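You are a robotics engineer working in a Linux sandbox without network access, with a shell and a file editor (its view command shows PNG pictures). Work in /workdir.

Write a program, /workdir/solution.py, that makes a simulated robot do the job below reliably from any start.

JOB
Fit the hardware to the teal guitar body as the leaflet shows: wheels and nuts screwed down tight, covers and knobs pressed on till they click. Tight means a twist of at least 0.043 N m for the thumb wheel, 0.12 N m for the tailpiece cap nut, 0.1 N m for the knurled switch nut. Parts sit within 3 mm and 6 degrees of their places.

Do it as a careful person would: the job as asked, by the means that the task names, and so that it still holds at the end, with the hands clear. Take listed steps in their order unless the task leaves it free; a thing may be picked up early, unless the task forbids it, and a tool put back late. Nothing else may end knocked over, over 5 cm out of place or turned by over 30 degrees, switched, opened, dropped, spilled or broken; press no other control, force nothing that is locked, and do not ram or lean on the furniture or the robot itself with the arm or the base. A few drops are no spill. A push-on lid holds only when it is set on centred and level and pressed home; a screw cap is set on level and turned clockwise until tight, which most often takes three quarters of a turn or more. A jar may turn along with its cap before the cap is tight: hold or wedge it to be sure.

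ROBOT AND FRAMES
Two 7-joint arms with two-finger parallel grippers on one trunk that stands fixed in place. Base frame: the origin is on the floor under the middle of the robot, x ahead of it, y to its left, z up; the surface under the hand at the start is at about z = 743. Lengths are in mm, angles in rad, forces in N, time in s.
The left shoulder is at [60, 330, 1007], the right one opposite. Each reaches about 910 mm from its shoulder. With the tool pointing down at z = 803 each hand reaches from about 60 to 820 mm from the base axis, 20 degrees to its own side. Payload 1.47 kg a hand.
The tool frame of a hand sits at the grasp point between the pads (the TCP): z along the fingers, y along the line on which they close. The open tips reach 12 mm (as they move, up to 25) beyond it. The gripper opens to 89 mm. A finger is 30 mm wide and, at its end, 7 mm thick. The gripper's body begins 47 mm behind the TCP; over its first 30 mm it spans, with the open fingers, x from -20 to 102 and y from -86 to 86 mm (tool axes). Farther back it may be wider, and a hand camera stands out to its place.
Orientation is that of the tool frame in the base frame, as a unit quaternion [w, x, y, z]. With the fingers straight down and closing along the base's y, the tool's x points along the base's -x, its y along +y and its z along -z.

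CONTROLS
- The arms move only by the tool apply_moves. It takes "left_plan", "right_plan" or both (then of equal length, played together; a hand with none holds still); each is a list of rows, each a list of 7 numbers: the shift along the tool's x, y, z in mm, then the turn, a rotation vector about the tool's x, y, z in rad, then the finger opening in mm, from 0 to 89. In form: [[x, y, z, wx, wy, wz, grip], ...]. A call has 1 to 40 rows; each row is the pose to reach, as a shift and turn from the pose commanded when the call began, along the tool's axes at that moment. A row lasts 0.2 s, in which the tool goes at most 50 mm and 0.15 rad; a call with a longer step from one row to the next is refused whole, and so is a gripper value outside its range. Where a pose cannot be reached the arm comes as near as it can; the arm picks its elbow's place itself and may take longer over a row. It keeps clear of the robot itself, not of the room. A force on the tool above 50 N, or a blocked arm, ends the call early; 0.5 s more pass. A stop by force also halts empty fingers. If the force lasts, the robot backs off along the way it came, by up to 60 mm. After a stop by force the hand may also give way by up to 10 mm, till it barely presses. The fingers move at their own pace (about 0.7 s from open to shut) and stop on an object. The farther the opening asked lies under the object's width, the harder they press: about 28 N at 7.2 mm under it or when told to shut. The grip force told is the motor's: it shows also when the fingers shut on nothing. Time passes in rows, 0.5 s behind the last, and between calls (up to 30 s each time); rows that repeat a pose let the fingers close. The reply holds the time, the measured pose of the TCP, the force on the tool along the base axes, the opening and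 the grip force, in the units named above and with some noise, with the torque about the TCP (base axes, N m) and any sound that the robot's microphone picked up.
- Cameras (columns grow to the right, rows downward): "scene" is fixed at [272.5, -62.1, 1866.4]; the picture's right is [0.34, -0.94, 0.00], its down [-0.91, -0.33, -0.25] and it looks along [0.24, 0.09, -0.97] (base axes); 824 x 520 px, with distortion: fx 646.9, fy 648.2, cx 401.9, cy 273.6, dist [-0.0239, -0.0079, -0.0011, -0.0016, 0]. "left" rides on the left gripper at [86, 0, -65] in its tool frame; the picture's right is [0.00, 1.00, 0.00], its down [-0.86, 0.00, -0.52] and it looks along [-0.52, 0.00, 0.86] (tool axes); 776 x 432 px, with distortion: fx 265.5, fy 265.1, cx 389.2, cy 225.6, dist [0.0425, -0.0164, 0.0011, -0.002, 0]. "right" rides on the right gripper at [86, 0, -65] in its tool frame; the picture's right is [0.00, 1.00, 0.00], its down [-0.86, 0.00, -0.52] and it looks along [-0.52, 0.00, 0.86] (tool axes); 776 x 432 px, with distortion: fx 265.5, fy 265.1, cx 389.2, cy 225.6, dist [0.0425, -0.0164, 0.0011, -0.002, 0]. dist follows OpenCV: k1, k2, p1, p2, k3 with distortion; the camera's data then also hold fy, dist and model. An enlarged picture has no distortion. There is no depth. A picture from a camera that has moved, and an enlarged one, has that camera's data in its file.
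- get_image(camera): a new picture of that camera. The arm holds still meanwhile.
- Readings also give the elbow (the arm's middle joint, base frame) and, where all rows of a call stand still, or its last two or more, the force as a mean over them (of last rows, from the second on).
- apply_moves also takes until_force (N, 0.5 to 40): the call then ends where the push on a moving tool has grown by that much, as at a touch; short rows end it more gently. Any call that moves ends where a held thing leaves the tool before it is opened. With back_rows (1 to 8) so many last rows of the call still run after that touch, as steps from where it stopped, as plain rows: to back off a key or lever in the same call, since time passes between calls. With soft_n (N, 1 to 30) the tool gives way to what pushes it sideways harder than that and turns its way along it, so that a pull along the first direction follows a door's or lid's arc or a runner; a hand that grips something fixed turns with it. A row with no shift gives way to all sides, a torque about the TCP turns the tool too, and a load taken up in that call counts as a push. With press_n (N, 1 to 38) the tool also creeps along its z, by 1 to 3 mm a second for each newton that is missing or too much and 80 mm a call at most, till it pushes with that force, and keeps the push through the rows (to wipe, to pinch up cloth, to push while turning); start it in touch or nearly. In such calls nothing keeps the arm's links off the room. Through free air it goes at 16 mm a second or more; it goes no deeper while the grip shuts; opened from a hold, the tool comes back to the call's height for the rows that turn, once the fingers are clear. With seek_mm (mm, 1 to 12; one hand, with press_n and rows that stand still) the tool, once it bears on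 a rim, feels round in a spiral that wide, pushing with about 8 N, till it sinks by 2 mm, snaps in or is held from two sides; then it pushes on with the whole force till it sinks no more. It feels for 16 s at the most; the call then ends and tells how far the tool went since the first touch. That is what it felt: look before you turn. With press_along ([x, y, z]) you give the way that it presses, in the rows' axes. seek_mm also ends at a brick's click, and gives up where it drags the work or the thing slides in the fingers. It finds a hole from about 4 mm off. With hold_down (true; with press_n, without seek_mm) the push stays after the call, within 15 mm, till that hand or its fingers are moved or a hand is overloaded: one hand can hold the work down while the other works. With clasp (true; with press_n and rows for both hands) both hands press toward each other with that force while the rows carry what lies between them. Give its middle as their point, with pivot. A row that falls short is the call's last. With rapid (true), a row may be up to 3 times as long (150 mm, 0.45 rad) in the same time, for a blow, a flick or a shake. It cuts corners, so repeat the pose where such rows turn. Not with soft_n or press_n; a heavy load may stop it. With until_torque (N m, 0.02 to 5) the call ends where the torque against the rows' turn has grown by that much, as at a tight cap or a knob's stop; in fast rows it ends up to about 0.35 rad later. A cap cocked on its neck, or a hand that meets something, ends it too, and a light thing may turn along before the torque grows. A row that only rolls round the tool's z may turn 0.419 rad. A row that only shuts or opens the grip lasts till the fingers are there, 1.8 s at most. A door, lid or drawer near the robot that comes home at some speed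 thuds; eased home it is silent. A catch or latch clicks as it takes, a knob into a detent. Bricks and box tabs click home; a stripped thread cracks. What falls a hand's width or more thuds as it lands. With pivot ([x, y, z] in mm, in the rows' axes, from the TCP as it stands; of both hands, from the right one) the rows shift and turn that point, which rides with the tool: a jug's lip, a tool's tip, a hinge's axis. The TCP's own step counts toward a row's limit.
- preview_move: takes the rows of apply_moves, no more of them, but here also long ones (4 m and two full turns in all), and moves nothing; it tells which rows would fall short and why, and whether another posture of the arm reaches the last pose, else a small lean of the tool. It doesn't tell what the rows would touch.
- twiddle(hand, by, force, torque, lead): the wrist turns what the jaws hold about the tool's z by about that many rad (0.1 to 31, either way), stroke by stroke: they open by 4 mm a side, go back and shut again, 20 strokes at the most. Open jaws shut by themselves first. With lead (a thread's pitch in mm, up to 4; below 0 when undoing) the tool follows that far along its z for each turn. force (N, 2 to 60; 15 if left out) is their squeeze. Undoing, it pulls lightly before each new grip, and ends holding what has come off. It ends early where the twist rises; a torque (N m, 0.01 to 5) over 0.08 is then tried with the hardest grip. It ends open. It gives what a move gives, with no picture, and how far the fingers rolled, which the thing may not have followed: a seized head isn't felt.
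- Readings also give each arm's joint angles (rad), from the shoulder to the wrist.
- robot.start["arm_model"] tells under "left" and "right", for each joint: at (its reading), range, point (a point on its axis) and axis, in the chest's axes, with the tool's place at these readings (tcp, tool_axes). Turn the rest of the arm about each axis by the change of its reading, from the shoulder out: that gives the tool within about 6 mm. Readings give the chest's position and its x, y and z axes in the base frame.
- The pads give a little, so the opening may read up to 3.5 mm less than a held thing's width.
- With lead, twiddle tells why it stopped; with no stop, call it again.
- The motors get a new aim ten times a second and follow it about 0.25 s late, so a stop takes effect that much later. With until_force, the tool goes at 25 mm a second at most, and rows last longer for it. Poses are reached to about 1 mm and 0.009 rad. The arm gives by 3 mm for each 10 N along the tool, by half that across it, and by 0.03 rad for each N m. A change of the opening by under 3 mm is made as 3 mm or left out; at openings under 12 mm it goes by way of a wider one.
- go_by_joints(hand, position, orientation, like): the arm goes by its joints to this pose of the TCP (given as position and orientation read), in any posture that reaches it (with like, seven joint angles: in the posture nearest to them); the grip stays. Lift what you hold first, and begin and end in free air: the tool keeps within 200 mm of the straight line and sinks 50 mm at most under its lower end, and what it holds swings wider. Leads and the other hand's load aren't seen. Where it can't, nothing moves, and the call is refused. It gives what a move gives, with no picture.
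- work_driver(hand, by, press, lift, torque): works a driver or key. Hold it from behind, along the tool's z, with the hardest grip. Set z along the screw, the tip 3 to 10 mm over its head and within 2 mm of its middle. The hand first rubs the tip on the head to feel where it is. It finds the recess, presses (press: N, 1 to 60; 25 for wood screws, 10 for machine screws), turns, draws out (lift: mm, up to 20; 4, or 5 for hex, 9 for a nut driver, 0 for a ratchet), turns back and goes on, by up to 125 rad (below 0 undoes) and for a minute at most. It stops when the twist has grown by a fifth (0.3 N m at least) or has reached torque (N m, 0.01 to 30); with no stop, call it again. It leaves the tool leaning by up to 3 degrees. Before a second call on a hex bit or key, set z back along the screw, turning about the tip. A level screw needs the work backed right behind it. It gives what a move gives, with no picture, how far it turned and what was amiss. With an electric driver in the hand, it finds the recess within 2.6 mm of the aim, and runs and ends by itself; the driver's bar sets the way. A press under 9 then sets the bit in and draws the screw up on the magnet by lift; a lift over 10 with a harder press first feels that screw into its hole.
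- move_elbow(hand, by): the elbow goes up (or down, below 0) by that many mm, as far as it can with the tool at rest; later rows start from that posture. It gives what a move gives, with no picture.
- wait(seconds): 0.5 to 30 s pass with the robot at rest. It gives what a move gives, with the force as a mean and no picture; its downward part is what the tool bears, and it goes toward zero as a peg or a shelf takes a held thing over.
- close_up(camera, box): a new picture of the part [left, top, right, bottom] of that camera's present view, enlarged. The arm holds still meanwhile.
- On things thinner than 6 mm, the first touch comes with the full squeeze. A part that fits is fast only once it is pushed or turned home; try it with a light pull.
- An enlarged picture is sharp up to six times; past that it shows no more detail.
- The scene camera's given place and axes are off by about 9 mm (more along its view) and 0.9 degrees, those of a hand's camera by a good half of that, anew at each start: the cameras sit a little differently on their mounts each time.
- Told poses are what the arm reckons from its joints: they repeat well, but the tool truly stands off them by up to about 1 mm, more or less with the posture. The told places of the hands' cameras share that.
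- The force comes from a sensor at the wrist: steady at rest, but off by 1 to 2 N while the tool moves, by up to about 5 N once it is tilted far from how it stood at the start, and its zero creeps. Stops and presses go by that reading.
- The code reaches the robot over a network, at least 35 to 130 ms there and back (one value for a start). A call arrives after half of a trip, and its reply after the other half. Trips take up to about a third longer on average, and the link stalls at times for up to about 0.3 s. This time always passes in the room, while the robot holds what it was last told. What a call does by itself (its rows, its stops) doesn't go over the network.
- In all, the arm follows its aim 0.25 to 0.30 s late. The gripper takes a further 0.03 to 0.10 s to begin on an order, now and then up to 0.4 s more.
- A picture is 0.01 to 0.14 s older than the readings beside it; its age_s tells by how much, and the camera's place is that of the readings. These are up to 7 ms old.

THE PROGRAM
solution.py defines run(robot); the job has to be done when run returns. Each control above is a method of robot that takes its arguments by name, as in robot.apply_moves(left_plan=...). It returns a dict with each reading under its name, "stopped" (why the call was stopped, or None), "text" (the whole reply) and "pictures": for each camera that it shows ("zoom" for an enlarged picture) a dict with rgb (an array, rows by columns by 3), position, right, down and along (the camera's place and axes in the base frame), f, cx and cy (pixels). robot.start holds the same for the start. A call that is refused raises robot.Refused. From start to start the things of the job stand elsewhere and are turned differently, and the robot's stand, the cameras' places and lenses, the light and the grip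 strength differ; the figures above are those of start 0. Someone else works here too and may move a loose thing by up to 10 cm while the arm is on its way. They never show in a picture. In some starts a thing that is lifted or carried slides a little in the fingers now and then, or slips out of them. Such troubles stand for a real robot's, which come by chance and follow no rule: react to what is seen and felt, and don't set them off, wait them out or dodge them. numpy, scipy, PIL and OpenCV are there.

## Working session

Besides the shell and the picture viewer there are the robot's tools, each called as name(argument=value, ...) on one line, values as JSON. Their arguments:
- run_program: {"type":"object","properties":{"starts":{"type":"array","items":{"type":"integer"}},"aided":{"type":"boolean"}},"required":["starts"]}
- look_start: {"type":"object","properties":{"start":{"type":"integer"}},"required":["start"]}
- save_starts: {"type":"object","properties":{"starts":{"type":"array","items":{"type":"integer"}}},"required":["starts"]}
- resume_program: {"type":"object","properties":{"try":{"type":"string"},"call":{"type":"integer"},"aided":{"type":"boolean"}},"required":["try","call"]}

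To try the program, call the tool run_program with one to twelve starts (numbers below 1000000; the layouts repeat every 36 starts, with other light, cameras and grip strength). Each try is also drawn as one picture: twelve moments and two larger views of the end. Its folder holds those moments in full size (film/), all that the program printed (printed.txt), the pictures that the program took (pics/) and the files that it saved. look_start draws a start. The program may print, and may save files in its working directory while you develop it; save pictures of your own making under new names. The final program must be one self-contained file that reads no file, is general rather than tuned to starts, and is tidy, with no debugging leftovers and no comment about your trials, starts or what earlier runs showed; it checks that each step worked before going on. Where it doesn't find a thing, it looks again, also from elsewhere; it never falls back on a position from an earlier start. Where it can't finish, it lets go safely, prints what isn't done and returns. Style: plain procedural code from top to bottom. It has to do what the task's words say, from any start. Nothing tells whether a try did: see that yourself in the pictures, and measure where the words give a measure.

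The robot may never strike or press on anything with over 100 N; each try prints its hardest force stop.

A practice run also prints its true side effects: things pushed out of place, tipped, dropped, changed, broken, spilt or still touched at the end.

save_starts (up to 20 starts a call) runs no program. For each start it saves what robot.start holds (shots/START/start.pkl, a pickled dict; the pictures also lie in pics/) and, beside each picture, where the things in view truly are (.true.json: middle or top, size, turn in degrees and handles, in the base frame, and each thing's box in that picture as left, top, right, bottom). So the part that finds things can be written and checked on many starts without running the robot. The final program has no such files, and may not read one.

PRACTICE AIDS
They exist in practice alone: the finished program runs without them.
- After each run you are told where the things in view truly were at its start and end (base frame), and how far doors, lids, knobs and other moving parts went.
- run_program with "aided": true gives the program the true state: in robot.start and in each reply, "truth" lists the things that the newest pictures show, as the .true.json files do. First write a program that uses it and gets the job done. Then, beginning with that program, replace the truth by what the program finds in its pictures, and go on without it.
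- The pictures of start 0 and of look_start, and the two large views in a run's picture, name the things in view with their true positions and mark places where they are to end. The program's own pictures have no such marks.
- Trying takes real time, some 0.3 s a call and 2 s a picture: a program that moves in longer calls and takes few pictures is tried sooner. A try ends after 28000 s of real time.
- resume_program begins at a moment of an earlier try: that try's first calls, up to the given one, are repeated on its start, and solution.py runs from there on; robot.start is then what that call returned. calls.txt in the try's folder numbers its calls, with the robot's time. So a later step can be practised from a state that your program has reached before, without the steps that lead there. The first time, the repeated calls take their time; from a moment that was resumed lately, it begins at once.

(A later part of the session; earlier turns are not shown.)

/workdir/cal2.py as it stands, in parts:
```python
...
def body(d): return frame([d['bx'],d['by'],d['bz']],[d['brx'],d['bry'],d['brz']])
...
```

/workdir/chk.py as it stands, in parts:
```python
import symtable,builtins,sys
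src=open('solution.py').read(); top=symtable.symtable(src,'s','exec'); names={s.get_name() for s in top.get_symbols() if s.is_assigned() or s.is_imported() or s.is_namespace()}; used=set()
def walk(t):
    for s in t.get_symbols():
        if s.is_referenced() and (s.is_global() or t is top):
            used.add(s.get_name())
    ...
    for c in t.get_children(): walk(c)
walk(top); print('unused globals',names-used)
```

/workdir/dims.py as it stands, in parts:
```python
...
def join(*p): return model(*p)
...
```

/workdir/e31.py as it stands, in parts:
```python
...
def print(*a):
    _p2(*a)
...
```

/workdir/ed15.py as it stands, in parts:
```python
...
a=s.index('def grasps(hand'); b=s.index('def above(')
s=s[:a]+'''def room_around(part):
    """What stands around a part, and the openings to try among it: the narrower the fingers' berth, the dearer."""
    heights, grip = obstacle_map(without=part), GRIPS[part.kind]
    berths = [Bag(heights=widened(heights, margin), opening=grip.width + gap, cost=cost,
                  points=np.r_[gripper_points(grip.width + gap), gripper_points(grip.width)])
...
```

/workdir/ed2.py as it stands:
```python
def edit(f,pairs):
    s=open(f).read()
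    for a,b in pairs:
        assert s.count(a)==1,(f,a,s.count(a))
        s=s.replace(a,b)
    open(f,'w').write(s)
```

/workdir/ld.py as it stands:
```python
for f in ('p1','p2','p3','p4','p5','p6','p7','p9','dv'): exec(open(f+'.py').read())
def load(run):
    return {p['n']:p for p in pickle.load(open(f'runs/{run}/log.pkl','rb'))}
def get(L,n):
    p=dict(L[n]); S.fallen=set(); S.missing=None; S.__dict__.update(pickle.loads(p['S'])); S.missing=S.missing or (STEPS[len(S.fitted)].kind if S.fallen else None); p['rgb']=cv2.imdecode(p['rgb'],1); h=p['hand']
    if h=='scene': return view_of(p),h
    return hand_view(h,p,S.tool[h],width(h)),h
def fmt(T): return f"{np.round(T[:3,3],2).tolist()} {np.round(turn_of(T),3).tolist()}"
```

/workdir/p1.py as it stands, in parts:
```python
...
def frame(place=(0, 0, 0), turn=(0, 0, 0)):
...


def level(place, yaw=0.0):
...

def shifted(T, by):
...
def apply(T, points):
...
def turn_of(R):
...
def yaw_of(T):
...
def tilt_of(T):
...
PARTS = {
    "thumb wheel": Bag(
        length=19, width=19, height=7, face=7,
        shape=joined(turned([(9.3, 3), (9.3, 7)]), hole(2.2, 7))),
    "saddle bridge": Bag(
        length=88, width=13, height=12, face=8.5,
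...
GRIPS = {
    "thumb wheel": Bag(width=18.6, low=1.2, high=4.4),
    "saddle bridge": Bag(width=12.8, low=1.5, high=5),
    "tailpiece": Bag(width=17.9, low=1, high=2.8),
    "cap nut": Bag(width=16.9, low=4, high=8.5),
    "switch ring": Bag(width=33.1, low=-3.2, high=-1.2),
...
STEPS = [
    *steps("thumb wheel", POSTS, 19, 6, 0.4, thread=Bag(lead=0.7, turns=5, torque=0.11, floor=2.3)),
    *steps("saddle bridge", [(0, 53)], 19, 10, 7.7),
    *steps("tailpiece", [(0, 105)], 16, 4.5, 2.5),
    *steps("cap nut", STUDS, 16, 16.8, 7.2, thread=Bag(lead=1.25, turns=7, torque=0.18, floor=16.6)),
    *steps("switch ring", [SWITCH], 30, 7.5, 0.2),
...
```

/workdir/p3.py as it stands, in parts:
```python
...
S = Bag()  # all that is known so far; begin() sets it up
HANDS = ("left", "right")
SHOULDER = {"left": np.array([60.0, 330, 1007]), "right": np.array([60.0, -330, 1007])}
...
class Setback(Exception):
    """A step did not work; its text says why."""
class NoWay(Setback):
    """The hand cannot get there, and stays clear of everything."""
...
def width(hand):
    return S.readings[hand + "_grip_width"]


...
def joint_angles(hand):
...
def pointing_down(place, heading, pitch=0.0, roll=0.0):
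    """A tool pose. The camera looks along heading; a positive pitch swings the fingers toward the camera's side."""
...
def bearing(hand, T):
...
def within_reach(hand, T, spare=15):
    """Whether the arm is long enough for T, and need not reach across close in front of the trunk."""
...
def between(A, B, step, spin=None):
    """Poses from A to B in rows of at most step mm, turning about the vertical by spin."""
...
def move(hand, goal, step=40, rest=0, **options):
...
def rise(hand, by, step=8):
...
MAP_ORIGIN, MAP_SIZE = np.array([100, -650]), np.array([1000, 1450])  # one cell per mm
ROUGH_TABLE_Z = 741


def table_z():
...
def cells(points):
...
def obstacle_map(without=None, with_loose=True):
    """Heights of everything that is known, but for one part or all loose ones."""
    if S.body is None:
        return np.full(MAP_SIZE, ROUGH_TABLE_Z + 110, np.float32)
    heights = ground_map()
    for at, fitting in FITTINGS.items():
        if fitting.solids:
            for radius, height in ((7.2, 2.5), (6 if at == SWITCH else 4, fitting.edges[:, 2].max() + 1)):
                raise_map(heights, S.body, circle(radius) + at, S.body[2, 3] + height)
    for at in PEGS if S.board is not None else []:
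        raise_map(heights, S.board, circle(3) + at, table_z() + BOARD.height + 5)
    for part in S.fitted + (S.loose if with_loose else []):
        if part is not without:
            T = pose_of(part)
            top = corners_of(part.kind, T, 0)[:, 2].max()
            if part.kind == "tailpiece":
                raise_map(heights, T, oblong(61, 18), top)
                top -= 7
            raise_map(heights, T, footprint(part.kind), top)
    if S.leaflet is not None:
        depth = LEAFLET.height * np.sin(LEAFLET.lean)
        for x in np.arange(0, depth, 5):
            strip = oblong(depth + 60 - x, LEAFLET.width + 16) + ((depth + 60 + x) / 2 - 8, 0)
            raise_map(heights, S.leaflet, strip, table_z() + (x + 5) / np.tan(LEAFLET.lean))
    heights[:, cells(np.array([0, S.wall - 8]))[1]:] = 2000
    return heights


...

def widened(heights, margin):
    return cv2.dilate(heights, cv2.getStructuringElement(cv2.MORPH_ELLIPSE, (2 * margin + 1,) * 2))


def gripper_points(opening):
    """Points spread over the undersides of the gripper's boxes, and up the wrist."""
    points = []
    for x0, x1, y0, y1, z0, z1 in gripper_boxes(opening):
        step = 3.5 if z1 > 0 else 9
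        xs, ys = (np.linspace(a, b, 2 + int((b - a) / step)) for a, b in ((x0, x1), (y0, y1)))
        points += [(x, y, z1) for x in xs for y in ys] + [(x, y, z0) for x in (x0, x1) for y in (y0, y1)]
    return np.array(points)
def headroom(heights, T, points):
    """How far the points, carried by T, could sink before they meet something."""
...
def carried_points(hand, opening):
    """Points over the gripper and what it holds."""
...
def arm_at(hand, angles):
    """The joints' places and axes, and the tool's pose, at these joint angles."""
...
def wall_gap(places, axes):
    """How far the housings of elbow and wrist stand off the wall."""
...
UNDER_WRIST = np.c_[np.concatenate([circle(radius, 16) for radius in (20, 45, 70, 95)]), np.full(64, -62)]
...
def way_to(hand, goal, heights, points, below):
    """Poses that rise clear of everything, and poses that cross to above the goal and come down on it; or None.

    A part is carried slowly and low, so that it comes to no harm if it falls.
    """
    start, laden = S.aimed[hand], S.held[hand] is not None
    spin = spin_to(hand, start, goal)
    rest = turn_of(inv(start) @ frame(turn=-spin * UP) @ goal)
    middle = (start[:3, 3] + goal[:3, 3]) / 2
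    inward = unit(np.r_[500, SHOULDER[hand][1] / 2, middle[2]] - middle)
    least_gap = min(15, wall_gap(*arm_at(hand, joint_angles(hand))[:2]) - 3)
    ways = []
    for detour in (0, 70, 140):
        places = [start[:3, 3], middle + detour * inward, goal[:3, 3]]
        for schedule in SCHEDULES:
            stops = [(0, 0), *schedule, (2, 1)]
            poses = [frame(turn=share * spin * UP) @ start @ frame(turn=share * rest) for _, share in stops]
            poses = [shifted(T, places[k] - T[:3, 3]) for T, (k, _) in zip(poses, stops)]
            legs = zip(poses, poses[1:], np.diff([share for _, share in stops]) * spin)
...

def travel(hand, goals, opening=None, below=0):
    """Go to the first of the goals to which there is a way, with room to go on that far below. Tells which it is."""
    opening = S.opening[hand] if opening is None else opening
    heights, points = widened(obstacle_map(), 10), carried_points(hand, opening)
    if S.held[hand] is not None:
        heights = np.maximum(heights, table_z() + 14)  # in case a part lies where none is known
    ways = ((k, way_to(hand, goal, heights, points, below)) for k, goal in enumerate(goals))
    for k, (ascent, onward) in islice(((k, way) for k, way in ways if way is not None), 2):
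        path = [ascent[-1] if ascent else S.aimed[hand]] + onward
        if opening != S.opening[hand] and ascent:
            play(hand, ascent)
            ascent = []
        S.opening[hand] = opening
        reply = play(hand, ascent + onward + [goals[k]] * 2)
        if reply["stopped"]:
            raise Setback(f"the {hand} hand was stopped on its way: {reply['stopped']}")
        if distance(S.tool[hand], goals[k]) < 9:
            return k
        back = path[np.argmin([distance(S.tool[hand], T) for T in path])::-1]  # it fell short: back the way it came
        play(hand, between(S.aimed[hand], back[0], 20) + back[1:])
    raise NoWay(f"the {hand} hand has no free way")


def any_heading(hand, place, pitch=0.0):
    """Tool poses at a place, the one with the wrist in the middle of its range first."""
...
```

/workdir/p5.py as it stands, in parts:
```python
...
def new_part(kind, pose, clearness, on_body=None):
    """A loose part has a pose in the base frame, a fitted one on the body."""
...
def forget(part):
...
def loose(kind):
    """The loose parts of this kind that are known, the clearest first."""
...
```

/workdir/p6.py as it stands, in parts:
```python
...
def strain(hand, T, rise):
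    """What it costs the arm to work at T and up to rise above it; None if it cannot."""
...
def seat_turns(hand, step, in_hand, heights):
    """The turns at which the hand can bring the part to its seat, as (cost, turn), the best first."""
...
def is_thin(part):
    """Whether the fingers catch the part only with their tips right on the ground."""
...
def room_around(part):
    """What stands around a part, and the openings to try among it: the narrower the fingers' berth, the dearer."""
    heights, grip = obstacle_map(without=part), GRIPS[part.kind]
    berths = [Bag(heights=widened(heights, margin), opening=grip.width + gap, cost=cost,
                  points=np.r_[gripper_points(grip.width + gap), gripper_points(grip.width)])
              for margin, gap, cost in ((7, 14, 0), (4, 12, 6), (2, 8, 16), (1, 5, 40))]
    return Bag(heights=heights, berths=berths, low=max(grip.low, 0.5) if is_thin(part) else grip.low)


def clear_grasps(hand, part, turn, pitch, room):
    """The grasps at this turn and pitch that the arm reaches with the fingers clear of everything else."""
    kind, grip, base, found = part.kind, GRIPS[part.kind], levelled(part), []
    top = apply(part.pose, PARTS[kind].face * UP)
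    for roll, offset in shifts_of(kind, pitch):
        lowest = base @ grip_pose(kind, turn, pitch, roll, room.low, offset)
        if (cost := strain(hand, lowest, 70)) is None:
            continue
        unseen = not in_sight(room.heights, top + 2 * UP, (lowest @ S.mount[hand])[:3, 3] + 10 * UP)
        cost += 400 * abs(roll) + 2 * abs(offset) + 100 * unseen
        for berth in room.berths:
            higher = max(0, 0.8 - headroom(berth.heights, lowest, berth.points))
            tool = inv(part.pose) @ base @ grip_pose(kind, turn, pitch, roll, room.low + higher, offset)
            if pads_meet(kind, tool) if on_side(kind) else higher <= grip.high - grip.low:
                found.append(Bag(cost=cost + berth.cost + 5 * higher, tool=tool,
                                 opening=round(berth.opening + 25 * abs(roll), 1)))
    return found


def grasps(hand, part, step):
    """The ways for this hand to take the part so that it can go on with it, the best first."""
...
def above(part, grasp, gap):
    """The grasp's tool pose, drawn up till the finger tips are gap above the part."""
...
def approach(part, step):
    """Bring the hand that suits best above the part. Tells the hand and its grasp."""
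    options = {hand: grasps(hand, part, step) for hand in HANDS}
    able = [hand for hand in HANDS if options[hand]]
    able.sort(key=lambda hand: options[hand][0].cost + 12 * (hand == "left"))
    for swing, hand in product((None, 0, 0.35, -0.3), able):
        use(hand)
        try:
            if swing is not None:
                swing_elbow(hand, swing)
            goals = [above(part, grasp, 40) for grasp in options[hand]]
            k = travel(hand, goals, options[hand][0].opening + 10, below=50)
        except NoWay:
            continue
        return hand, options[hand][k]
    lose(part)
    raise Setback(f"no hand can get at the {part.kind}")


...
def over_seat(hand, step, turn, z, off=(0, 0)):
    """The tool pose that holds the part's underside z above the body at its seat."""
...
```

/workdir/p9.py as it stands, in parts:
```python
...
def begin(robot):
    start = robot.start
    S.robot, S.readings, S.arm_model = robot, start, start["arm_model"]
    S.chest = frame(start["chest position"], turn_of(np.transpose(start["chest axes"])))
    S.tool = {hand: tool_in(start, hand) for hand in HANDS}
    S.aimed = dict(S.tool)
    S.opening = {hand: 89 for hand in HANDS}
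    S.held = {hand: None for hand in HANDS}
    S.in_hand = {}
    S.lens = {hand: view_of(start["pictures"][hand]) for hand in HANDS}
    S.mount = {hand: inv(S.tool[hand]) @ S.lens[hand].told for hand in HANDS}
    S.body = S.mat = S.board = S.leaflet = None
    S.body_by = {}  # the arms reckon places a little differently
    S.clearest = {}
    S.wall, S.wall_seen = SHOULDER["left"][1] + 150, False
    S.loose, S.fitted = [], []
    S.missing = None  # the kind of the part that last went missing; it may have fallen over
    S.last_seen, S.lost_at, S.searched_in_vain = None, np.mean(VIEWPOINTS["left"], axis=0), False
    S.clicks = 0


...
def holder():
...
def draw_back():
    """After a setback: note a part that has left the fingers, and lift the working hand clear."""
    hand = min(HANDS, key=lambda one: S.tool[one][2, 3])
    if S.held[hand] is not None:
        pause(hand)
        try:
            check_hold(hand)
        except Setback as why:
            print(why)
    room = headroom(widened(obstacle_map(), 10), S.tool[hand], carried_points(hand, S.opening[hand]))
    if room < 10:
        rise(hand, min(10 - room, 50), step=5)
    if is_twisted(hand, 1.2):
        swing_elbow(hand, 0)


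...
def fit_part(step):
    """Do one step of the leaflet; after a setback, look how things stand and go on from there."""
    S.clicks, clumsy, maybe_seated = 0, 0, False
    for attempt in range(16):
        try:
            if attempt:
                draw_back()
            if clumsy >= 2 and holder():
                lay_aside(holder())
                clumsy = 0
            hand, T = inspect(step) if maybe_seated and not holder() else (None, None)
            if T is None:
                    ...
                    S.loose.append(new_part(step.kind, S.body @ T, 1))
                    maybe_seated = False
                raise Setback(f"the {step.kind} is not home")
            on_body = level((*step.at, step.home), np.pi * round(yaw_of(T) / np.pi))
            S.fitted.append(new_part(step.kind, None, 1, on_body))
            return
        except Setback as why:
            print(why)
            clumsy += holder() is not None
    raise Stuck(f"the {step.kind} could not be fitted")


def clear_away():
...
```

```bash
cd /workdir && grep "^[0-9]" runs/053_start34/trace.txt | grep -v "close_up\|get_image" | tail -6 | cut -c1-220; grep "^[0-9]" runs/053_start310/trace.txt | grep -v "close_up\|get_image" | tail -9 | cut -c1-220
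cat > t69.py <<'E'
exec(open('ld.py').read())
import pickle,time
def why_not(hand,poses,heights):
    angles = joint_angles(hand)
    low, high = np.transpose(S.arm_model[hand]["range"]) + [[0.15], [-0.15]]
    low[4], high[4], low[5] = -2.3, 2.3, 0.12
    low, high = np.minimum(low, angles - 0.03), np.maximum(high, angles + 0.03)
    gaps=[]
    for i,goal in enumerate(poses):
        if not within_reach(hand, goal, spare=4): return f'reach {i}/{len(poses)}'
        for _ in range(2):
            places, axes, T = arm_at(hand, angles)
            miss = np.r_[goal[:3, 3] - T[:3, 3], turn_of(goal @ inv(T))]
            angles = angles + pinv(np.c_[np.cross(axes, T[:3, 3] - places), axes].T) @ miss
        if tilt_of(goal) > 0.4 and headroom(heights, frame(places[5]), UNDER_WRIST) < 0: return 'wrist'
        if (angles<low).any() or (angles>high).any(): return f'limit {np.flatnonzero((angles<low)|(angles>high))} {i}/{len(poses)}'
        gaps.append(wall_gap(places,axes))
    return f'gap {min(gaps):.0f} z {max(T[2,3] for T in poses):.0f} elbow {S.wall-(places[3,1]+75*abs(axes[3,1])+55):.0f} wrist {S.wall-(places[5,1]+60*abs(axes[5,1])+45):.0f}'
_re=rehearse; W=[]
def rehearse(hand,poses,heights):
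    W.append(why_not(hand,poses,heights)); return _re(hand,poses,heights)
def st(p): S.__dict__.update(pickle.load(open(p,'rb')))
if __name__=='__main__':
    st('runs/053_start34/state_118.pkl'); hand='left'
    print('34 wall',S.wall,S.wall_seen,fmt(S.body),np.round(joint_angles(hand),2),fmt(S.tool[hand]))
    spot = apply(S.body, (0, 70, 115)); ahead = bearing(hand, frame(spot)) - np.pi
    H=widened(obstacle_map(),10); P=carried_points(hand,89)
    for place, turn in ((apply(S.body, (0, -40, 115)), 0), (spot, 0), (spot, -2.1), (spot, 2.1)):
        for share in (1,.8,.6):
            W.clear(); r=way_to(hand,pointing_down(place,ahead+turn*share),H,P,0); print(turn,share,r is not None,W[:4])
    st('runs/053_start310/state_239.pkl')
    part=loose('saddle bridge')[0]; print('310 wall',S.wall,fmt(part.pose),np.round(joint_angles(hand),2))
    opts=grasps(hand,part,STEPS[2]); print(len(opts),len(grasps('right',part,STEPS[2])))
    S.readings=pickle.load(open('runs/053_start310/state_246.pkl','rb'))['readings']; d=pickle.load(open('runs/053_start310/state_246.pkl','rb')); S.tool=d['tool']; S.aimed=d['aimed']; print(np.round(joint_angles(hand),2))
    H=widened(obstacle_map(),10); P=carried_points(hand,35)
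    for g in opts:
        W.clear(); G=above(part,g,40); r=way_to(hand,G,H,P,50); print(round(g.cost),g.pitch,round(yaw_of(G),2),r is not None,W[:4], round(headroom(H,G,P)))
E
python t69.py
```

```text
16 42.8 apply_m r calibrate<get_bearings [590.3, -51.0, 828.9] F [-0.1, -0.2, -0.1] M [0.02, -0.01, -0.01] w 18.7 hd -2.67 j3/7 0.065 0.037 gap 17 
17 45.4 apply_m r travel<search<get_bearings [590.5, -51.1, 840.5] F [-0.1, -0.1, 0.1] M [0.02, -0.02, 0.0] w 18.7 hd -2.67 j3/7 0.066 0.037 gap 33 
18 48.0 apply_m r travel<search<get_bearings [400.2, -210.2, 1010.4] F [0.2, 0.0, -0.4] M [0.01, 0.0, -0.01] w 88.4 hd -2.8 j3/7 0.005 -0.003 gap 33 
48 69.0 apply_m r travel<search<get_bearings [620.3, -209.3, 1009.1] F [0.2, 0.2, -0.5] M [-0.03, 0.01, -0.02] w 88.4 hd -2.93 j3/7 -0.012 0.0 gap 33 
80 92.9 apply_m r travel<search<get_bearings [620.2, 20.6, 1010.7] F [0.1, 0.3, -0.5] M [-0.04, -0.01, -0.02] w 88.4 hd -2.58 j3/7 0.154 0.044 gap 32 
118 118.4 apply_m r travel<park<use<calibrate [429.7, -330.9, 1270.0] F [-0.1, 0.0, -0.1] M [0.0, -0.01, 0.0] w 88.4 hd -3.14 j3/7 -0.12 0.01 gap 33 
236 508.7 apply_m r rise<screw [525.8, -16.1, 845.6] F [0.1, 0.3, 0.0] M [-0.04, 0.02, 0.0] w 27.9 hd 2.06 j3/7 -0.08 1.639 gap 84 
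237 512.3 apply_m r travel<hand_over<inspect [527.0, -17.0, 841.3] F [0.2, 0.6, -0.1] M [-0.09, 0.04, -0.01] w 48.7 hd -2.63 j3/7 0.182 0.152 gap 84 
240 516.6 apply_m r travel<park<use<approach [428.5, -329.9, 1269.2] F [0.4, 0.8, -0.2] M [-0.11, 0.07, -0.01] w 48.7 hd 3.14 j3/7 -0.087 0.014 gap 84 
241 520.5 apply_m l travel<swing_elbow<approach<approach [488.8, 164.9, 1019.6] F [0.5, 0.0, 0.2] M [-0.01, 0.09, 0.0] w 26.7 hd 2.78 j3/7 0.288 -0.009 gap 103 
242 521.7 go_by_j l swing_elbow<approach<approach<take [490.2, 165.3, 1020.1] F [0.5, -0.1, 0.3] M [0.0, 0.09, -0.01] w 26.7 hd 2.78 j3/7 0.024 0.003 gap 99 
243 524.5 apply_m l travel<swing_elbow<approach<approach [489.7, 164.9, 1020.0] F [0.6, -0.1, 0.0] M [0.03, 0.1, 0.0] w 26.7 hd 2.78 j3/7 0.026 0.002 gap 99 
244 525.7 go_by_j l swing_elbow<approach<approach<take [489.7, 164.8, 1020.0] F [0.5, -0.1, 0.0] M [0.03, 0.08, -0.01] w 26.7 hd 2.78 j3/7 0.281 -0.012 gap 102 
245 528.6 apply_m l travel<swing_elbow<approach<approach [490.1, 165.2, 1020.2] F [0.4, -0.1, 0.0] M [0.02, 0.07, 0.0] w 26.7 hd 2.77 j3/7 0.281 -0.017 gap 103 
246 530.2 go_by_j l swing_elbow<approach<approach<take [489.7, 165.0, 1020.2] F [0.4, -0.3, -0.1] M [0.04, 0.06, 0.0] w 26.7 hd 2.78 j3/7 -0.211 0.014 gap 95 
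34 wall 495.6224198874108 True [590.31, -120.38, 785.88] [0.002, -0.002, -0.002] [ 0.1  -0.13 -0.08  1.27 -0.01  2.    0.01] [429.6, 330.0, 1270.1] [3.14, 0.0, 0.0]
0 1 False ['reach 15/17', 'reach 20/22', 'reach 20/22', 'reach 15/22']
0 0.8 False ['reach 15/17', 'reach 20/22', 'reach 20/22', 'reach 15/22']
0 0.6 False ['reach 15/17', 'reach 20/22', 'reach 20/22', 'reach 15/22']
0 1 True ['gap 34 z 1244 elbow 168 wrist 407', 'gap 31 z 1270 elbow 171 wrist 407', 'gap 34 z 1244 elbow 168 wrist 407', 'gap 34 z 1244 elbow 162 wrist 406']
0 0.8 True ['gap 34 z 1244 elbow 168 wrist 407', 'gap 31 z 1270 elbow 171 wrist 407', 'gap 34 z 1244 elbow 168 wrist 407', 'gap 34 z 1244 elbow 162 wrist 406']
0 0.6 True ['gap 34 z 1244 elbow 168 wrist 407', 'gap 31 z 1270 elbow 171 wrist 407', 'gap 34 z 1244 elbow 168 wrist 407', 'gap 34 z 1244 elbow 162 wrist 406']
-2.1 1 True ['gap 33 z 1253 elbow 164 wrist 406', 'gap 27 z 1270 elbow 180 wrist 408', 'gap 34 z 1244 elbow 166 wrist 406', 'gap 34 z 1244 elbow 142 wrist 404']
-2.1 0.8 True ['gap 34 z 1250 elbow 165 wrist 406', 'gap 28 z 1270 elbow 178 wrist 408', 'gap 34 z 1244 elbow 167 wrist 406', 'gap 34 z 1244 elbow 145 wrist 405']
-2.1 0.6 True ['gap 34 z 1244 elbow 166 wrist 406', 'gap 29 z 1270 elbow 176 wrist 407', 'gap 34 z 1244 elbow 167 wrist 406', 'gap 34 z 1244 elbow 149 wrist 405']
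2.1 1 True ['gap 35 z 1244 elbow 171 wrist 407', 'gap 33 z 1270 elbow 164 wrist 406', 'gap 34 z 1244 elbow 170 wrist 407', 'gap 34 z 1244 elbow 188 wrist 409']
2.1 0.8 True ['gap 34 z 1244 elbow 171 wrist 407', 'gap 33 z 1270 elbow 165 wrist 406', 'gap 34 z 1244 elbow 170 wrist 407', 'gap 34 z 1244 elbow 182 wrist 408']
2.1 0.6 True ['gap 34 z 1244 elbow 170 wrist 407', 'gap 33 z 1270 elbow 167 wrist 406', 'gap 34 z 1244 elbow 170 wrist 407', 'gap 34 z 1244 elbow 177 wrist 407']
310 wall 541.035451897402 [457.17, 454.63, 739.72] [-0.001, -0.0, 0.632] [-0.11 -0.13  0.09  1.27  0.01  2.   -0.01]
6 0
[ 0.58 -0.06 -0.21  1.96 -0.01  1.24  0.01]
25 -1.856522991424955e-20 -2.51 False ['reach 13/115', 'reach 13/123', 'reach 13/123', 'reach 13/123'] -1136
30 0.15 -2.51 False ['reach 13/115', 'reach 13/122', 'reach 13/122', 'reach 13/122'] -1121
46 0.3 -2.51 False ['limit [5] 11/12', 'limit [5] 19/20', 'limit [5] 19/20', 'reach 13/117'] 38
72 0.45 -2.51 False ['wrist', 'wrist', 'wrist', 'reach 13/118'] 38
87 -0.15 -2.53 False ['reach 12/117', 'reach 12/124', 'reach 12/124', 'reach 12/124'] -1149
99 0.6 -2.51 False ['limit [5] 9/14', 'wrist', 'wrist', 'limit [5] 14/22'] 38
```

```bash
cd /workdir && sed -n '/the gripper$/,$p' p1.py | head -40; python - <<'E'
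import json
for n in (351,353):
    d=json.load(open(f'runs/052_start319/pics/{n}_zoom.json')); print({k:d[k] for k in d if k in('position','along','right')})
E
cat > t70.py <<'E'
exec(open('t69.py').read().split("if __name__")[0])
st('runs/053_start310/state_239.pkl'); hand='left'
part=loose('saddle bridge')[0]
for pose in (part.pose, level((393,447,part.pose[2,3]),0.632-np.radians(14))):
    part.pose=pose
    for g in grasps(hand,part,STEPS[2]):
        G=above(part,g,40); print(round(g.cost),round(g.pitch,2),round(yaw_of(G),2),g.opening,[round(S.wall-apply(G,gripper_points(o))[:,1].max()) for o in (g.opening,g.opening+10,89)])
st('runs/053_start34/state_118.pkl')
print([(p.kind,np.round(p.pose[:2,3]).tolist()) for p in S.loose])
have=[p.pose[:3,3] for p in S.loose]
for kind,x,y,z,t in [('saddle bridge',689,217,740,113),('tailpiece',469,365,740,-58),('switch ring',621,237,754,0),('switch nut',621,187,752,0),('cover',710,359,740,176),('thumb wheel',542,308,740,0),('cap nut',484,265,740,0),('thumb wheel',623,149,740,0),('cap nut',798,163,740,0),('gold knob',595,311,740,0),('black knob',448,199,740,0),('gold knob',469,148,740,0),('black knob',854,190,740,0)]:
    if min(norm(h[:2]-(x,y)) for h in have)>15: S.loose.append(new_part(kind,level((x,y,z),np.radians(t)),1))
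for step in STEPS:
    out=[]
    for part in loose(step.kind):
        out.append((np.round(part.pose[:2,3]).tolist(),{h:[(round(g.cost),round(g.pitch,2)) for g in grasps(h,part,step)[:1]] for h in HANDS}))
    print(step.kind,np.round(apply(S.body,(*step.at,0))[:2]),out,flush=True)
    S.fitted.append(new_part(step.kind,None,1,level((*step.at,step.home),0)))
    if len(loose(step.kind))==1: forget(loose(step.kind)[0])
E
time python t70.py
```

```text
# ---------------------------------------------------------------- the gripper

def tip_reach(opening):
    """How far the finger tips reach beyond the TCP; they swing on 55 mm links."""
    return np.sqrt(55 ** 2 - (opening / 2 - 8.935) ** 2) - 30.04


def gripper_boxes(opening):
    """Boxes (x0, x1, y0, y1, z0, z1) in the tool frame: both fingers first, then hand, camera and wrist."""
    y, tip = opening / 2, tip_reach(opening)
    finger = [(-12.5, 12.5, y, y + 7, tip - 43, tip), (-16, 16, y, y + 7, tip - 43, tip - 2.5),
              (-8, 8, y, y + 13, tip - 43, tip - 9), (-10, 10, y, y + 24, tip - 58, tip - 40),
              (-12, 12, y, y + 42, tip - 100, tip - 56)]
    mirrored = [(x0, x1, -y1, -y0, z0, z1) for x0, x1, y0, y1, z0, z1 in finger]
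    return finger + mirrored + [(-26, 26, -48, 48, -120, -47), (-52, -26, -20, 20, -120, -63),
                                (26, 106, -18, 18, -100, -47), (-55, 55, -55, 55, -270, -120)]


def finger_solids(tool, opening):
    """The fingers, a little fat, as they hide things from their hand's camera."""
    boxes = [block(x1 - x0 + 1, y1 - y0 + 0.6, z0, z1 + 0.5, ((x0 + x1) / 2, (y0 + y1) / 2), spacing=99)
             for x0, x1, y0, y1, z0, z1 in gripper_boxes(opening)[:10]]
    return carried(joined(*boxes), tool).solids
{'position': [487.3, 423.3, 855.4], 'right': [-0.9982, 0.0587, 0.0171], 'along': [0.0331, 0.7529, -0.6573]}
{'position': [486.3, 424.1, 820.1], 'right': [-0.9983, 0.0586, 0.0011], 'along': [0.0431, 0.7461, -0.6645]}
25 -0.0 -2.51 26.8 [16, 16, 16]
30 0.15 -2.51 24.8 [14, 14, 13]
46 0.3 -2.51 26.8 [21, 21, 18]
72 0.45 -2.51 26.8 [30, 30, 24]
87 -0.15 -2.53 27.8 [13, 13, 12]
99 0.6 -2.51 26.8 [41, 41, 30]
3 0.0 -2.75 26.8 [22, 22, 9]
25 0.15 -2.75 26.8 [29, 29, 12]
48 0.3 -2.75 26.8 [37, 37, 15]
65 -0.15 -2.75 20.8 [12, 12, 9]
74 0.45 -2.75 26.8 [46, 41, 19]
100 0.6 -2.75 26.8 [49, 44, 23]
106 -0.3 -2.79 29.8 [25, 25, 12]
147 -0.45 -2.81 23.8 [11, 11, 5]
[('pickup', [472.0, -392.0]), ('pickup', [612.0, -394.0]), ('gold knob', [469.0, 148.0]), ('black knob', [448.0, 199.0]), ('cover', [750.0, -400.0]), ('thumb wheel', [624.0, 148.0]), ('saddle bridge', [689.0, 217.0]), ('tailpiece', [470.0, 365.0]), ('switch ring', [622.0, 236.0]), ('gold knob', [596.0, 311.0]), ('switch nut', [622.0, 186.0]), ('thumb wheel', [543.0, 307.0]), ('cap nut', [484.0, 264.0]), ('cap nut', [799.0, 162.0])]
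thumb wheel [553. -67.] [([543.0, 307.0], {'left': [(0, np.float64(-0.0))], 'right': [(78, np.float64(0.45))]}), ([624.0, 148.0], {'left': [(37, np.float64(-0.0))], 'right': [(87, np.float64(0.45))]})]
thumb wheel [627. -67.] [([543.0, 307.0], {'left': [(1, np.float64(-0.0))], 'right': [(78, np.float64(0.45))]}), ([624.0, 148.0], {'left': [(37, np.float64(-0.0))], 'right': [(87, np.float64(0.45))]})]
saddle bridge [590. -67.] [([689.0, 217.0], {'left': [(7, np.float64(0.0))], 'right': []})]
tailpiece [591. -15.] [([470.0, 365.0], {'left': [(7, np.float64(0.0))], 'right': []})]
cap nut [550. -15.] [([799.0, 162.0], {'left': [(46, np.float64(0.3))], 'right': []}), ([484.0, 264.0], {'left': [(0, np.float64(-0.0))], 'right': [(23, np.float64(0.15))]})]
cap nut [632. -15.] [([799.0, 162.0], {'left': [(46, np.float64(0.3))], 'right': []}), ([484.0, 264.0], {'left': [(1, np.float64(-0.0))], 'right': [(23, np.float64(0.15))]})]
switch ring [ 672. -215.] [([622.0, 236.0], {'left': [(90, np.float64(0.6))], 'right': [(68, np.float64(0.45))]})]
switch nut [ 672. -215.] [([622.0, 186.0], {'left': [(91, np.float64(0.6))], 'right': [(49, np.float64(0.3))]})]
pickup [ 590. -120.] [([612.0, -394.0], {'left': [], 'right': [(3, np.float64(-0.0))]}), ([472.0, -392.0], {'left': [(92, np.float64(0.6))], 'right': [(5, np.float64(0.0))]})]
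pickup [ 590. -210.] [([612.0, -394.0], {'left': [], 'right': [(2, np.float64(-0.0))]}), ([472.0, -392.0], {'left': [(93, np.float64(0.6))], 'right': [(4, np.float64(0.0))]})]
cover [ 590. -120.] [([750.0, -400.0], {'left': [], 'right': [(5, np.float64(-0.0))]}), ([710.0, 359.0], {'left': [(3, np.float64(0.0))], 'right': []})]
cover [ 590. -210.] [([750.0, -400.0], {'left': [], 'right': [(4, np.float64(-0.0))]}), ([710.0, 359.0], {'left': [(49, np.float64(0.3))], 'right': []})]
black knob [519.  66.] [([854.0, 190.0], {'left': [(69, np.float64(0.45))], 'right': []}), ([448.0, 199.0], {'left': [(1, np.float64(0.0))], 'right': [(1, np.float64(0.0))]})]
gold knob [484.  28.] [([596.0, 311.0], {'left': [(1, np.float64(-0.0))], 'right': [(91, np.float64(0.6))]}), ([469.0, 148.0], {'left': [(1, np.float64(-0.0))], 'right': [(1, np.float64(-0.0))]})]
black knob [473. -21.] [([854.0, 190.0], {'left': [(69, np.float64(0.45))], 'right': []}), ([448.0, 199.0], {'left': [(0, np.float64(0.0))], 'right': [(1, np.float64(0.0))]})]
gold knob [485. -70.] [([596.0, 311.0], {'left': [(1, np.float64(-0.0))], 'right': [(90, np.float64(0.6))]}), ([469.0, 148.0], {'left': [(1, np.float64(-0.0))], 'right': [(0, np.float64(-0.0))]})]
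real	0m5.734s
user	0m5.628s
sys	0m0.272s
```

```bash
cd /workdir && mkdir -p old4 && cp p?.py old4/ && python - <<'E'
from ed2 import edit
edit('p3.py',[('''ROUGH_TABLE_Z = 741
''','''ROUGH_TABLE_Z = 741
WALL_MARGIN = 11
'''),
('''    heights[:, cells(np.array([0, S.wall - 8]))[1]:] = 2000
    return heights
''','''    return heights
'''),
('''def widened(heights, margin):
    return cv2.dilate(heights, cv2.getStructuringElement(cv2.MORPH_ELLIPSE, (2 * margin + 1,) * 2))
''','''def widened(heights, margin):
    """The heights with a margin round everything, and with the wall."""
    heights = cv2.dilate(heights, cv2.getStructuringElement(cv2.MORPH_ELLIPSE, (2 * margin + 1,) * 2))
    heights[:, cells(np.array([0, S.wall - WALL_MARGIN]))[1]:] = 2000
    return heights


def wall_room(T, points):
    """How much nearer to the wall the points, carried by T, may come."""
    return S.wall - WALL_MARGIN - apply(T, points)[:, 1].max()
'''),
('''def travel(hand, goals, opening=None, below=0):
    """Go to the first of the goals to which there is a way, with room to go on that far below. Tells which it is."""
    opening = S.opening[hand] if opening is None else opening
    heights, points = widened(obstacle_map(), 10), carried_points(hand, opening)
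''','''def leave_wall(hand, points):
    """No way begins within the margin before the wall. From there, go up a little and straight away from the wall."""
    room = wall_room(S.aimed[hand], points)
    if room < 2:
        rise(hand, 20)
        move(hand, shifted(S.aimed[hand], (0, room - 12, 0)), step=8)


def travel(hand, goals, opening=None, below=0):
    """Go to the first of the goals to which there is a way, with room to go on that far below. Tells which it is."""
    opening = S.opening[hand] if opening is None else opening
    heights, points = widened(obstacle_map(), 10), carried_points(hand, opening)
    leave_wall(hand, points)
''')])
edit('p9.py',[('''    room = headroom(widened(obstacle_map(), 10), S.tool[hand], carried_points(hand, S.opening[hand]))
''','''    points = carried_points(hand, S.opening[hand])
    leave_wall(hand, points)
    room = headroom(widened(obstacle_map(), 10), S.aimed[hand], points)
''')])
edit('p6.py',[('''    return Bag(heights=heights, berths=berths, low=max(grip.low, 0.5) if is_thin(part) else grip.low)
''','''    return Bag(heights=heights, berths=berths, low=max(grip.low, 0.5) if is_thin(part) else grip.low,
               widest=gripper_points(grip.width + 30))
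'''),('''        if (cost := strain(hand, lowest, 70)) is None:
            continue
''','''        if (cost := strain(hand, lowest, 70)) is None or wall_room(lowest, room.widest) < 1:
            continue
''')])
edit('p4.py',[('''    for place, turn in ((apply(S.body, (0, -40, 115)), 0), (spot, 0), (spot, -2.1), (spot, 2.1)):
        travel(hand, [pointing_down(place, ahead + turn * share) for share in (1, 0.8, 0.6)], opening=89)
''','''    for shift, turn in ((-110, 0), (0, 0), (0, -2.1), (0, 2.1)):
        travel(hand, [pointing_down(spot + share * shift * S.body[:3, 1], ahead + share * turn)
                      for share in (1, 0.8, 0.6, 0.4)], opening=89)
''')])
E
cat > t71.py <<'E'
exec(open('t69.py').read().split("if __name__")[0])
st('runs/053_start34/state_118.pkl'); hand='left'
spot = apply(S.body, (0, 70, 115)); ahead = bearing(hand, frame(spot)) - np.pi
H=widened(obstacle_map(),10); P=carried_points(hand,89)
print([way_to(hand,pointing_down(spot-110*s*S.body[:3,1],ahead),H,P,0) is not None for s in(1,.8,.6,.4)], within_reach(hand,pointing_down(apply(S.body,(0,70,3)),ahead),4))
st('runs/053_start310/state_239.pkl')
part=loose('saddle bridge')[0]
d=pickle.load(open('runs/053_start310/state_246.pkl','rb')); S.readings=d['readings']; S.tool=d['tool']; S.aimed=d['aimed']
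def ik(hand,G,j3):
    def f(a):
        T=arm_at(hand,a)[2]; return np.r_[T[:3,3]-G[:3,3],300*turn_of(G@inv(T)),300*(a[2]-j3)]
    return least_squares(f,[0.37-j3,-0.06,j3,1.95,0,1.25,0]).x
for pose in (part.pose, level((393,447,part.pose[2,3]),0.632-np.radians(14))):
    part.pose=pose; opts=grasps(hand,part,STEPS[2]); H=widened(obstacle_map(),10); P=gripper_points(opts[0].opening+10)
    for j3 in (0.02,0.28,0.7):
        S.readings['left_joint angles']=ik(hand,S.tool[hand],j3).tolist(); print('j3',j3)
        for g in opts[:4]:
            W.clear(); G=above(part,g,40); r=way_to(hand,G,H,P,50); print('  ',round(g.cost),round(g.pitch,2),round(yaw_of(G),2),r is not None,W[:2])
E
python t71.py
```

```text
[False, False, True, True] True
j3 0.02
   24 0.15 -2.51 True ['gap 18 z 1000 elbow 68 wrist 22', 'gap 18 z 1020 elbow 70 wrist 23']
   25 -0.0 -2.51 False ['gap 14 z 995 elbow 69 wrist 20', 'gap 14 z 1020 elbow 70 wrist 20']
   46 0.3 -2.51 False ['limit [5] 10/11', 'limit [5] 19/20']
   72 0.45 -2.51 False ['wrist', 'wrist']
j3 0.28
   24 0.15 -2.51 True ['gap 16 z 1000 elbow 55 wrist 16', 'gap 17 z 1020 elbow 57 wrist 17']
   25 -0.0 -2.51 False ['gap 13 z 995 elbow 56 wrist 15', 'gap 13 z 1020 elbow 57 wrist 15']
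   46 0.3 -2.51 False ['limit [5] 10/11', 'limit [5] 19/20']
   72 0.45 -2.51 False ['wrist', 'limit [5] 18/21']
j3 0.7
   24 0.15 -2.51 False ['gap 7 z 1000 elbow 33 wrist 7', 'gap 8 z 1020 elbow 34 wrist 8']
   25 -0.0 -2.51 False ['gap 7 z 995 elbow 33 wrist 7', 'gap 7 z 1020 elbow 35 wrist 7']
   46 0.3 -2.51 False ['gap -3 z 1000 elbow 21 wrist -3', 'gap -2 z 1020 elbow 25 wrist -2']
   72 0.45 -2.51 False ['limit [5] 10/13', 'limit [5] 17/21']
j3 0.02
   3 0.0 -2.75 False ['gap 13 z 1000 elbow 68 wrist 18', 'gap 12 z 1020 elbow 68 wrist 18']
   25 0.15 -2.75 True ['gap 20 z 1000 elbow 67 wrist 24', 'gap 17 z 1020 elbow 67 wrist 22']
   48 0.3 -2.75 False ['limit [5] 11/12', 'limit [5] 19/20']
   49 -0.15 -2.75 False ['gap 7 z 1000 elbow 68 wrist 12', 'gap 7 z 1020 elbow 68 wrist 12']
j3 0.28
   3 0.0 -2.75 True ['gap 17 z 1000 elbow 64 wrist 19', 'gap 16 z 1020 elbow 65 wrist 19']
   25 0.15 -2.75 True ['gap 28 z 1000 elbow 68 wrist 29', 'gap 25 z 1020 elbow 67 wrist 28']
   48 0.3 -2.75 False ['limit [0 2 4 5] 11/12', 'limit [4 5] 19/20']
   49 -0.15 -2.75 False ['gap 9 z 1000 elbow 62 wrist 11', 'gap 9 z 1020 elbow 62 wrist 11']
j3 0.7
   3 0.0 -2.75 True ['gap 20 z 1000 elbow 59 wrist 20', 'gap 20 z 1020 elbow 60 wrist 20']
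   25 0.15 -2.75 True ['gap 38 z 1000 elbow 69 wrist 38', 'gap 36 z 1020 elbow 69 wrist 36']
   48 0.3 -2.75 False ['limit [3 4 5] 11/12', 'limit [0 2 5] 19/20']
   49 -0.15 -2.75 False ['gap 9 z 1000 elbow 52 wrist 9', 'gap 9 z 1020 elbow 52 wrist 9']
```

```bash
cd /workdir && python - <<'E'
from ed2 import edit
edit('p3.py',[('least_gap = min(15, wall_gap(','least_gap = min(S.least_gap, wall_gap('),
('''WALL_MARGIN = 11
''','''WALL_MARGIN = 11  # for the gripper and what it holds
WIDE_GAP, NARROW_GAP = 15, 6  # between arm and wall: as a rule, and where there is no other way
''')])
edit('p6.py',[('raise Setback(f"no hand can get at the','raise NoWay(f"no hand can get at the')])
edit('p9.py',[('''    S.wall, S.wall_seen = SHOULDER["left"][1] + 150, False
''','''    S.wall, S.wall_seen, S.least_gap = SHOULDER["left"][1] + 150, False, WIDE_GAP
'''),('''    S.clicks, clumsy, maybe_seated = 0, 0, False
''','''    S.clicks, S.least_gap, clumsy, maybe_seated = 0, WIDE_GAP, 0, False
'''),('''            clumsy += holder() is not None
''','''            clumsy += holder() is not None
            if isinstance(why, NoWay):
                S.least_gap = NARROW_GAP
''')])
E
cat > t72.py <<'E'
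exec(open('ld.py').read())
import pickle,sys
from multiprocessing import Pool
def st(p): S.__dict__.update(pickle.load(open(p,'rb'))); S.least_gap=15
def follow(hand,poses):
    a=joint_angles(hand)
    for goal in poses:
        for _ in range(3):
            places, axes, T = arm_at(hand, a)
            a = a + pinv(np.c_[np.cross(axes, T[:3, 3] - places), axes].T) @ np.r_[goal[:3, 3] - T[:3, 3], turn_of(goal @ inv(T))]
    S.readings[hand+'_joint angles']=a.tolist(); S.tool[hand]=S.aimed[hand]=poses[-1]
    if S.held[hand] is None: S.readings[hand+'_grip_width']=S.opening[hand]
    return {'stopped':None}
def play(hand,poses,**o): return follow(hand,poses)
def call(control,hand=None,like=None,**k):
    G=S.tool[hand]=any_heading(hand,k['position'])[0]; j3=like[2]+0.1
    S.readings[hand+'_joint angles']=least_squares(lambda a:(lambda T:np.r_[T[:3,3]-G[:3,3],300*turn_of(G@inv(T)),300*(a[2]-j3)])(arm_at(hand,a)[2]),like).x.tolist()
def one(seed):
    r=np.random.default_rng(seed); st('runs/053_start310/state_239.pkl')
    k=r.choice([2,3,10,4,12]); step=STEPS[k]; part=max(loose(step.kind),key=lambda p:p.pose[1,3]); S.loose=[p for p in S.loose if p is part or p.pose[1,3]<330]
    yaw=r.uniform(0,np.pi); size=PARTS[step.kind]; half=abs(np.sin(yaw))*size.length/2+abs(np.cos(yaw))*size.width/2
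    gap=r.uniform(12,70); x=r.uniform(340,720); part.pose=level((x,S.wall-gap-half,table_z()),yaw); out='approach fails'; log=[]
    for attempt in range(3):
        try:
            if holder() is None:
                if part not in S.loose: S.loose.append(part)
                hand,g=approach(part,step); S.opening[hand]=g.opening; follow(hand,between(S.aimed[hand],part.pose@g.tool,10))
                S.in_hand[hand]=inv(g.tool); S.held[hand]=part; S.readings[hand+'_grip_width']=GRIPS[step.kind].width; S.opening[hand]=GRIPS[step.kind].width-8; forget(part); rise(hand,20); out='carry fails'
            turns = [t for _, t in seat_turns(hand, step, S.in_hand[hand], widened(obstacle_map(), 2))][:10]
            travel(hand, [over_seat(hand, step, t, step.entry + 12) for t in turns]); out=f'ok {attempt}'; break
        except NoWay: S.least_gap=6; S.loose=[p for p in S.loose if p is not part]
    return f'{step.kind:14s} x {x:.0f} mid-gap {gap+half:.0f} edge-gap {gap:.0f} yaw {yaw:.2f} {out}'
Bag.__ne__
class _L(list):
    pass
def one_safe(s):
    try: return one(s)
    except Exception as e: return 'ERR '+repr(e)
src=one.__code__
if __name__=='__main__':
    with Pool(4) as p: print('\n'.join(sorted(p.map(one_safe,range(40)))))
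E
sed -i 's/if part not in S.loose: S.loose.append(part)/S.loose=[p for p in S.loose if p is not part]+[part]/' t72.py; nproc; time OMP_NUM_THREADS=1 timeout 170 python t72.py
```

```text
2
black knob     x 346 mid-gap 32 edge-gap 14 yaw 0.85 ok 0
black knob     x 357 mid-gap 49 edge-gap 32 yaw 2.56 ok 0
black knob     x 371 mid-gap 46 edge-gap 28 yaw 2.25 ok 0
black knob     x 375 mid-gap 77 edge-gap 59 yaw 0.94 ok 0
black knob     x 426 mid-gap 73 edge-gap 57 yaw 2.82 ok 1
black knob     x 437 mid-gap 80 edge-gap 65 yaw 1.79 ok 0
black knob     x 439 mid-gap 76 edge-gap 59 yaw 2.69 ok 0
black knob     x 441 mid-gap 55 edge-gap 42 yaw 1.59 ok 0
black knob     x 456 mid-gap 34 edge-gap 20 yaw 1.69 ok 0
black knob     x 463 mid-gap 49 edge-gap 34 yaw 1.80 ok 0
black knob     x 539 mid-gap 33 edge-gap 19 yaw 1.45 ok 0
black knob     x 561 mid-gap 76 edge-gap 58 yaw 0.74 ok 0
black knob     x 611 mid-gap 34 edge-gap 16 yaw 0.74 ok 0
cap nut        x 352 mid-gap 67 edge-gap 56 yaw 2.78 ok 0
cap nut        x 371 mid-gap 77 edge-gap 69 yaw 1.61 ok 0
cap nut        x 397 mid-gap 72 edge-gap 60 yaw 0.65 ok 1
cap nut        x 408 mid-gap 33 edge-gap 23 yaw 2.97 ok 0
cap nut        x 449 mid-gap 54 edge-gap 42 yaw 2.54 ok 0
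cap nut        x 480 mid-gap 56 edge-gap 44 yaw 0.51 ok 0
cap nut        x 588 mid-gap 29 edge-gap 17 yaw 0.63 approach fails
cap nut        x 640 mid-gap 39 edge-gap 30 yaw 3.10 ok 0
cover          x 363 mid-gap 55 edge-gap 28 yaw 2.91 approach fails
cover          x 472 mid-gap 63 edge-gap 17 yaw 1.35 ok 0
cover          x 480 mid-gap 42 edge-gap 25 yaw 0.00 approach fails
cover          x 482 mid-gap 80 edge-gap 33 yaw 1.08 ok 0
cover          x 520 mid-gap 77 edge-gap 51 yaw 0.21 ok 0
cover          x 635 mid-gap 92 edge-gap 47 yaw 0.90 ok 0
cover          x 700 mid-gap 44 edge-gap 20 yaw 2.99 approach fails
saddle bridge  x 351 mid-gap 91 edge-gap 47 yaw 1.57 ok 0
saddle bridge  x 383 mid-gap 62 edge-gap 19 yaw 2.02 ok 0
saddle bridge  x 463 mid-gap 59 edge-gap 19 yaw 0.99 ok 0
saddle bridge  x 565 mid-gap 62 edge-gap 17 yaw 1.35 ok 0
saddle bridge  x 587 mid-gap 49 edge-gap 26 yaw 2.74 approach fails
saddle bridge  x 607 mid-gap 58 edge-gap 16 yaw 2.08 ok 0
saddle bridge  x 667 mid-gap 95 edge-gap 53 yaw 1.13 ok 0
saddle bridge  x 700 mid-gap 111 edge-gap 66 yaw 1.44 ok 0
tailpiece      x 374 mid-gap 104 edge-gap 53 yaw 1.90 ok 0
tailpiece      x 493 mid-gap 115 edge-gap 64 yaw 1.25 ok 0
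tailpiece      x 532 mid-gap 97 edge-gap 45 yaw 1.27 ok 0
tailpiece      x 581 mid-gap 96 edge-gap 54 yaw 0.78 ok 0
real	0m28.679s
user	0m55.800s
sys	0m0.496s
```

```bash
cd /workdir && ./mk && python chk.py | grep -v "unused local"; awk 'length>120' solution.py; python -c "import solution" && cp solution.py old3/final_candidate_3.py && python t68.py 2>&1 | awk '{print $(NF-3)}' | sort | uniq -c
```

```text
unused globals {'run'}
      1 2
     34 4
```

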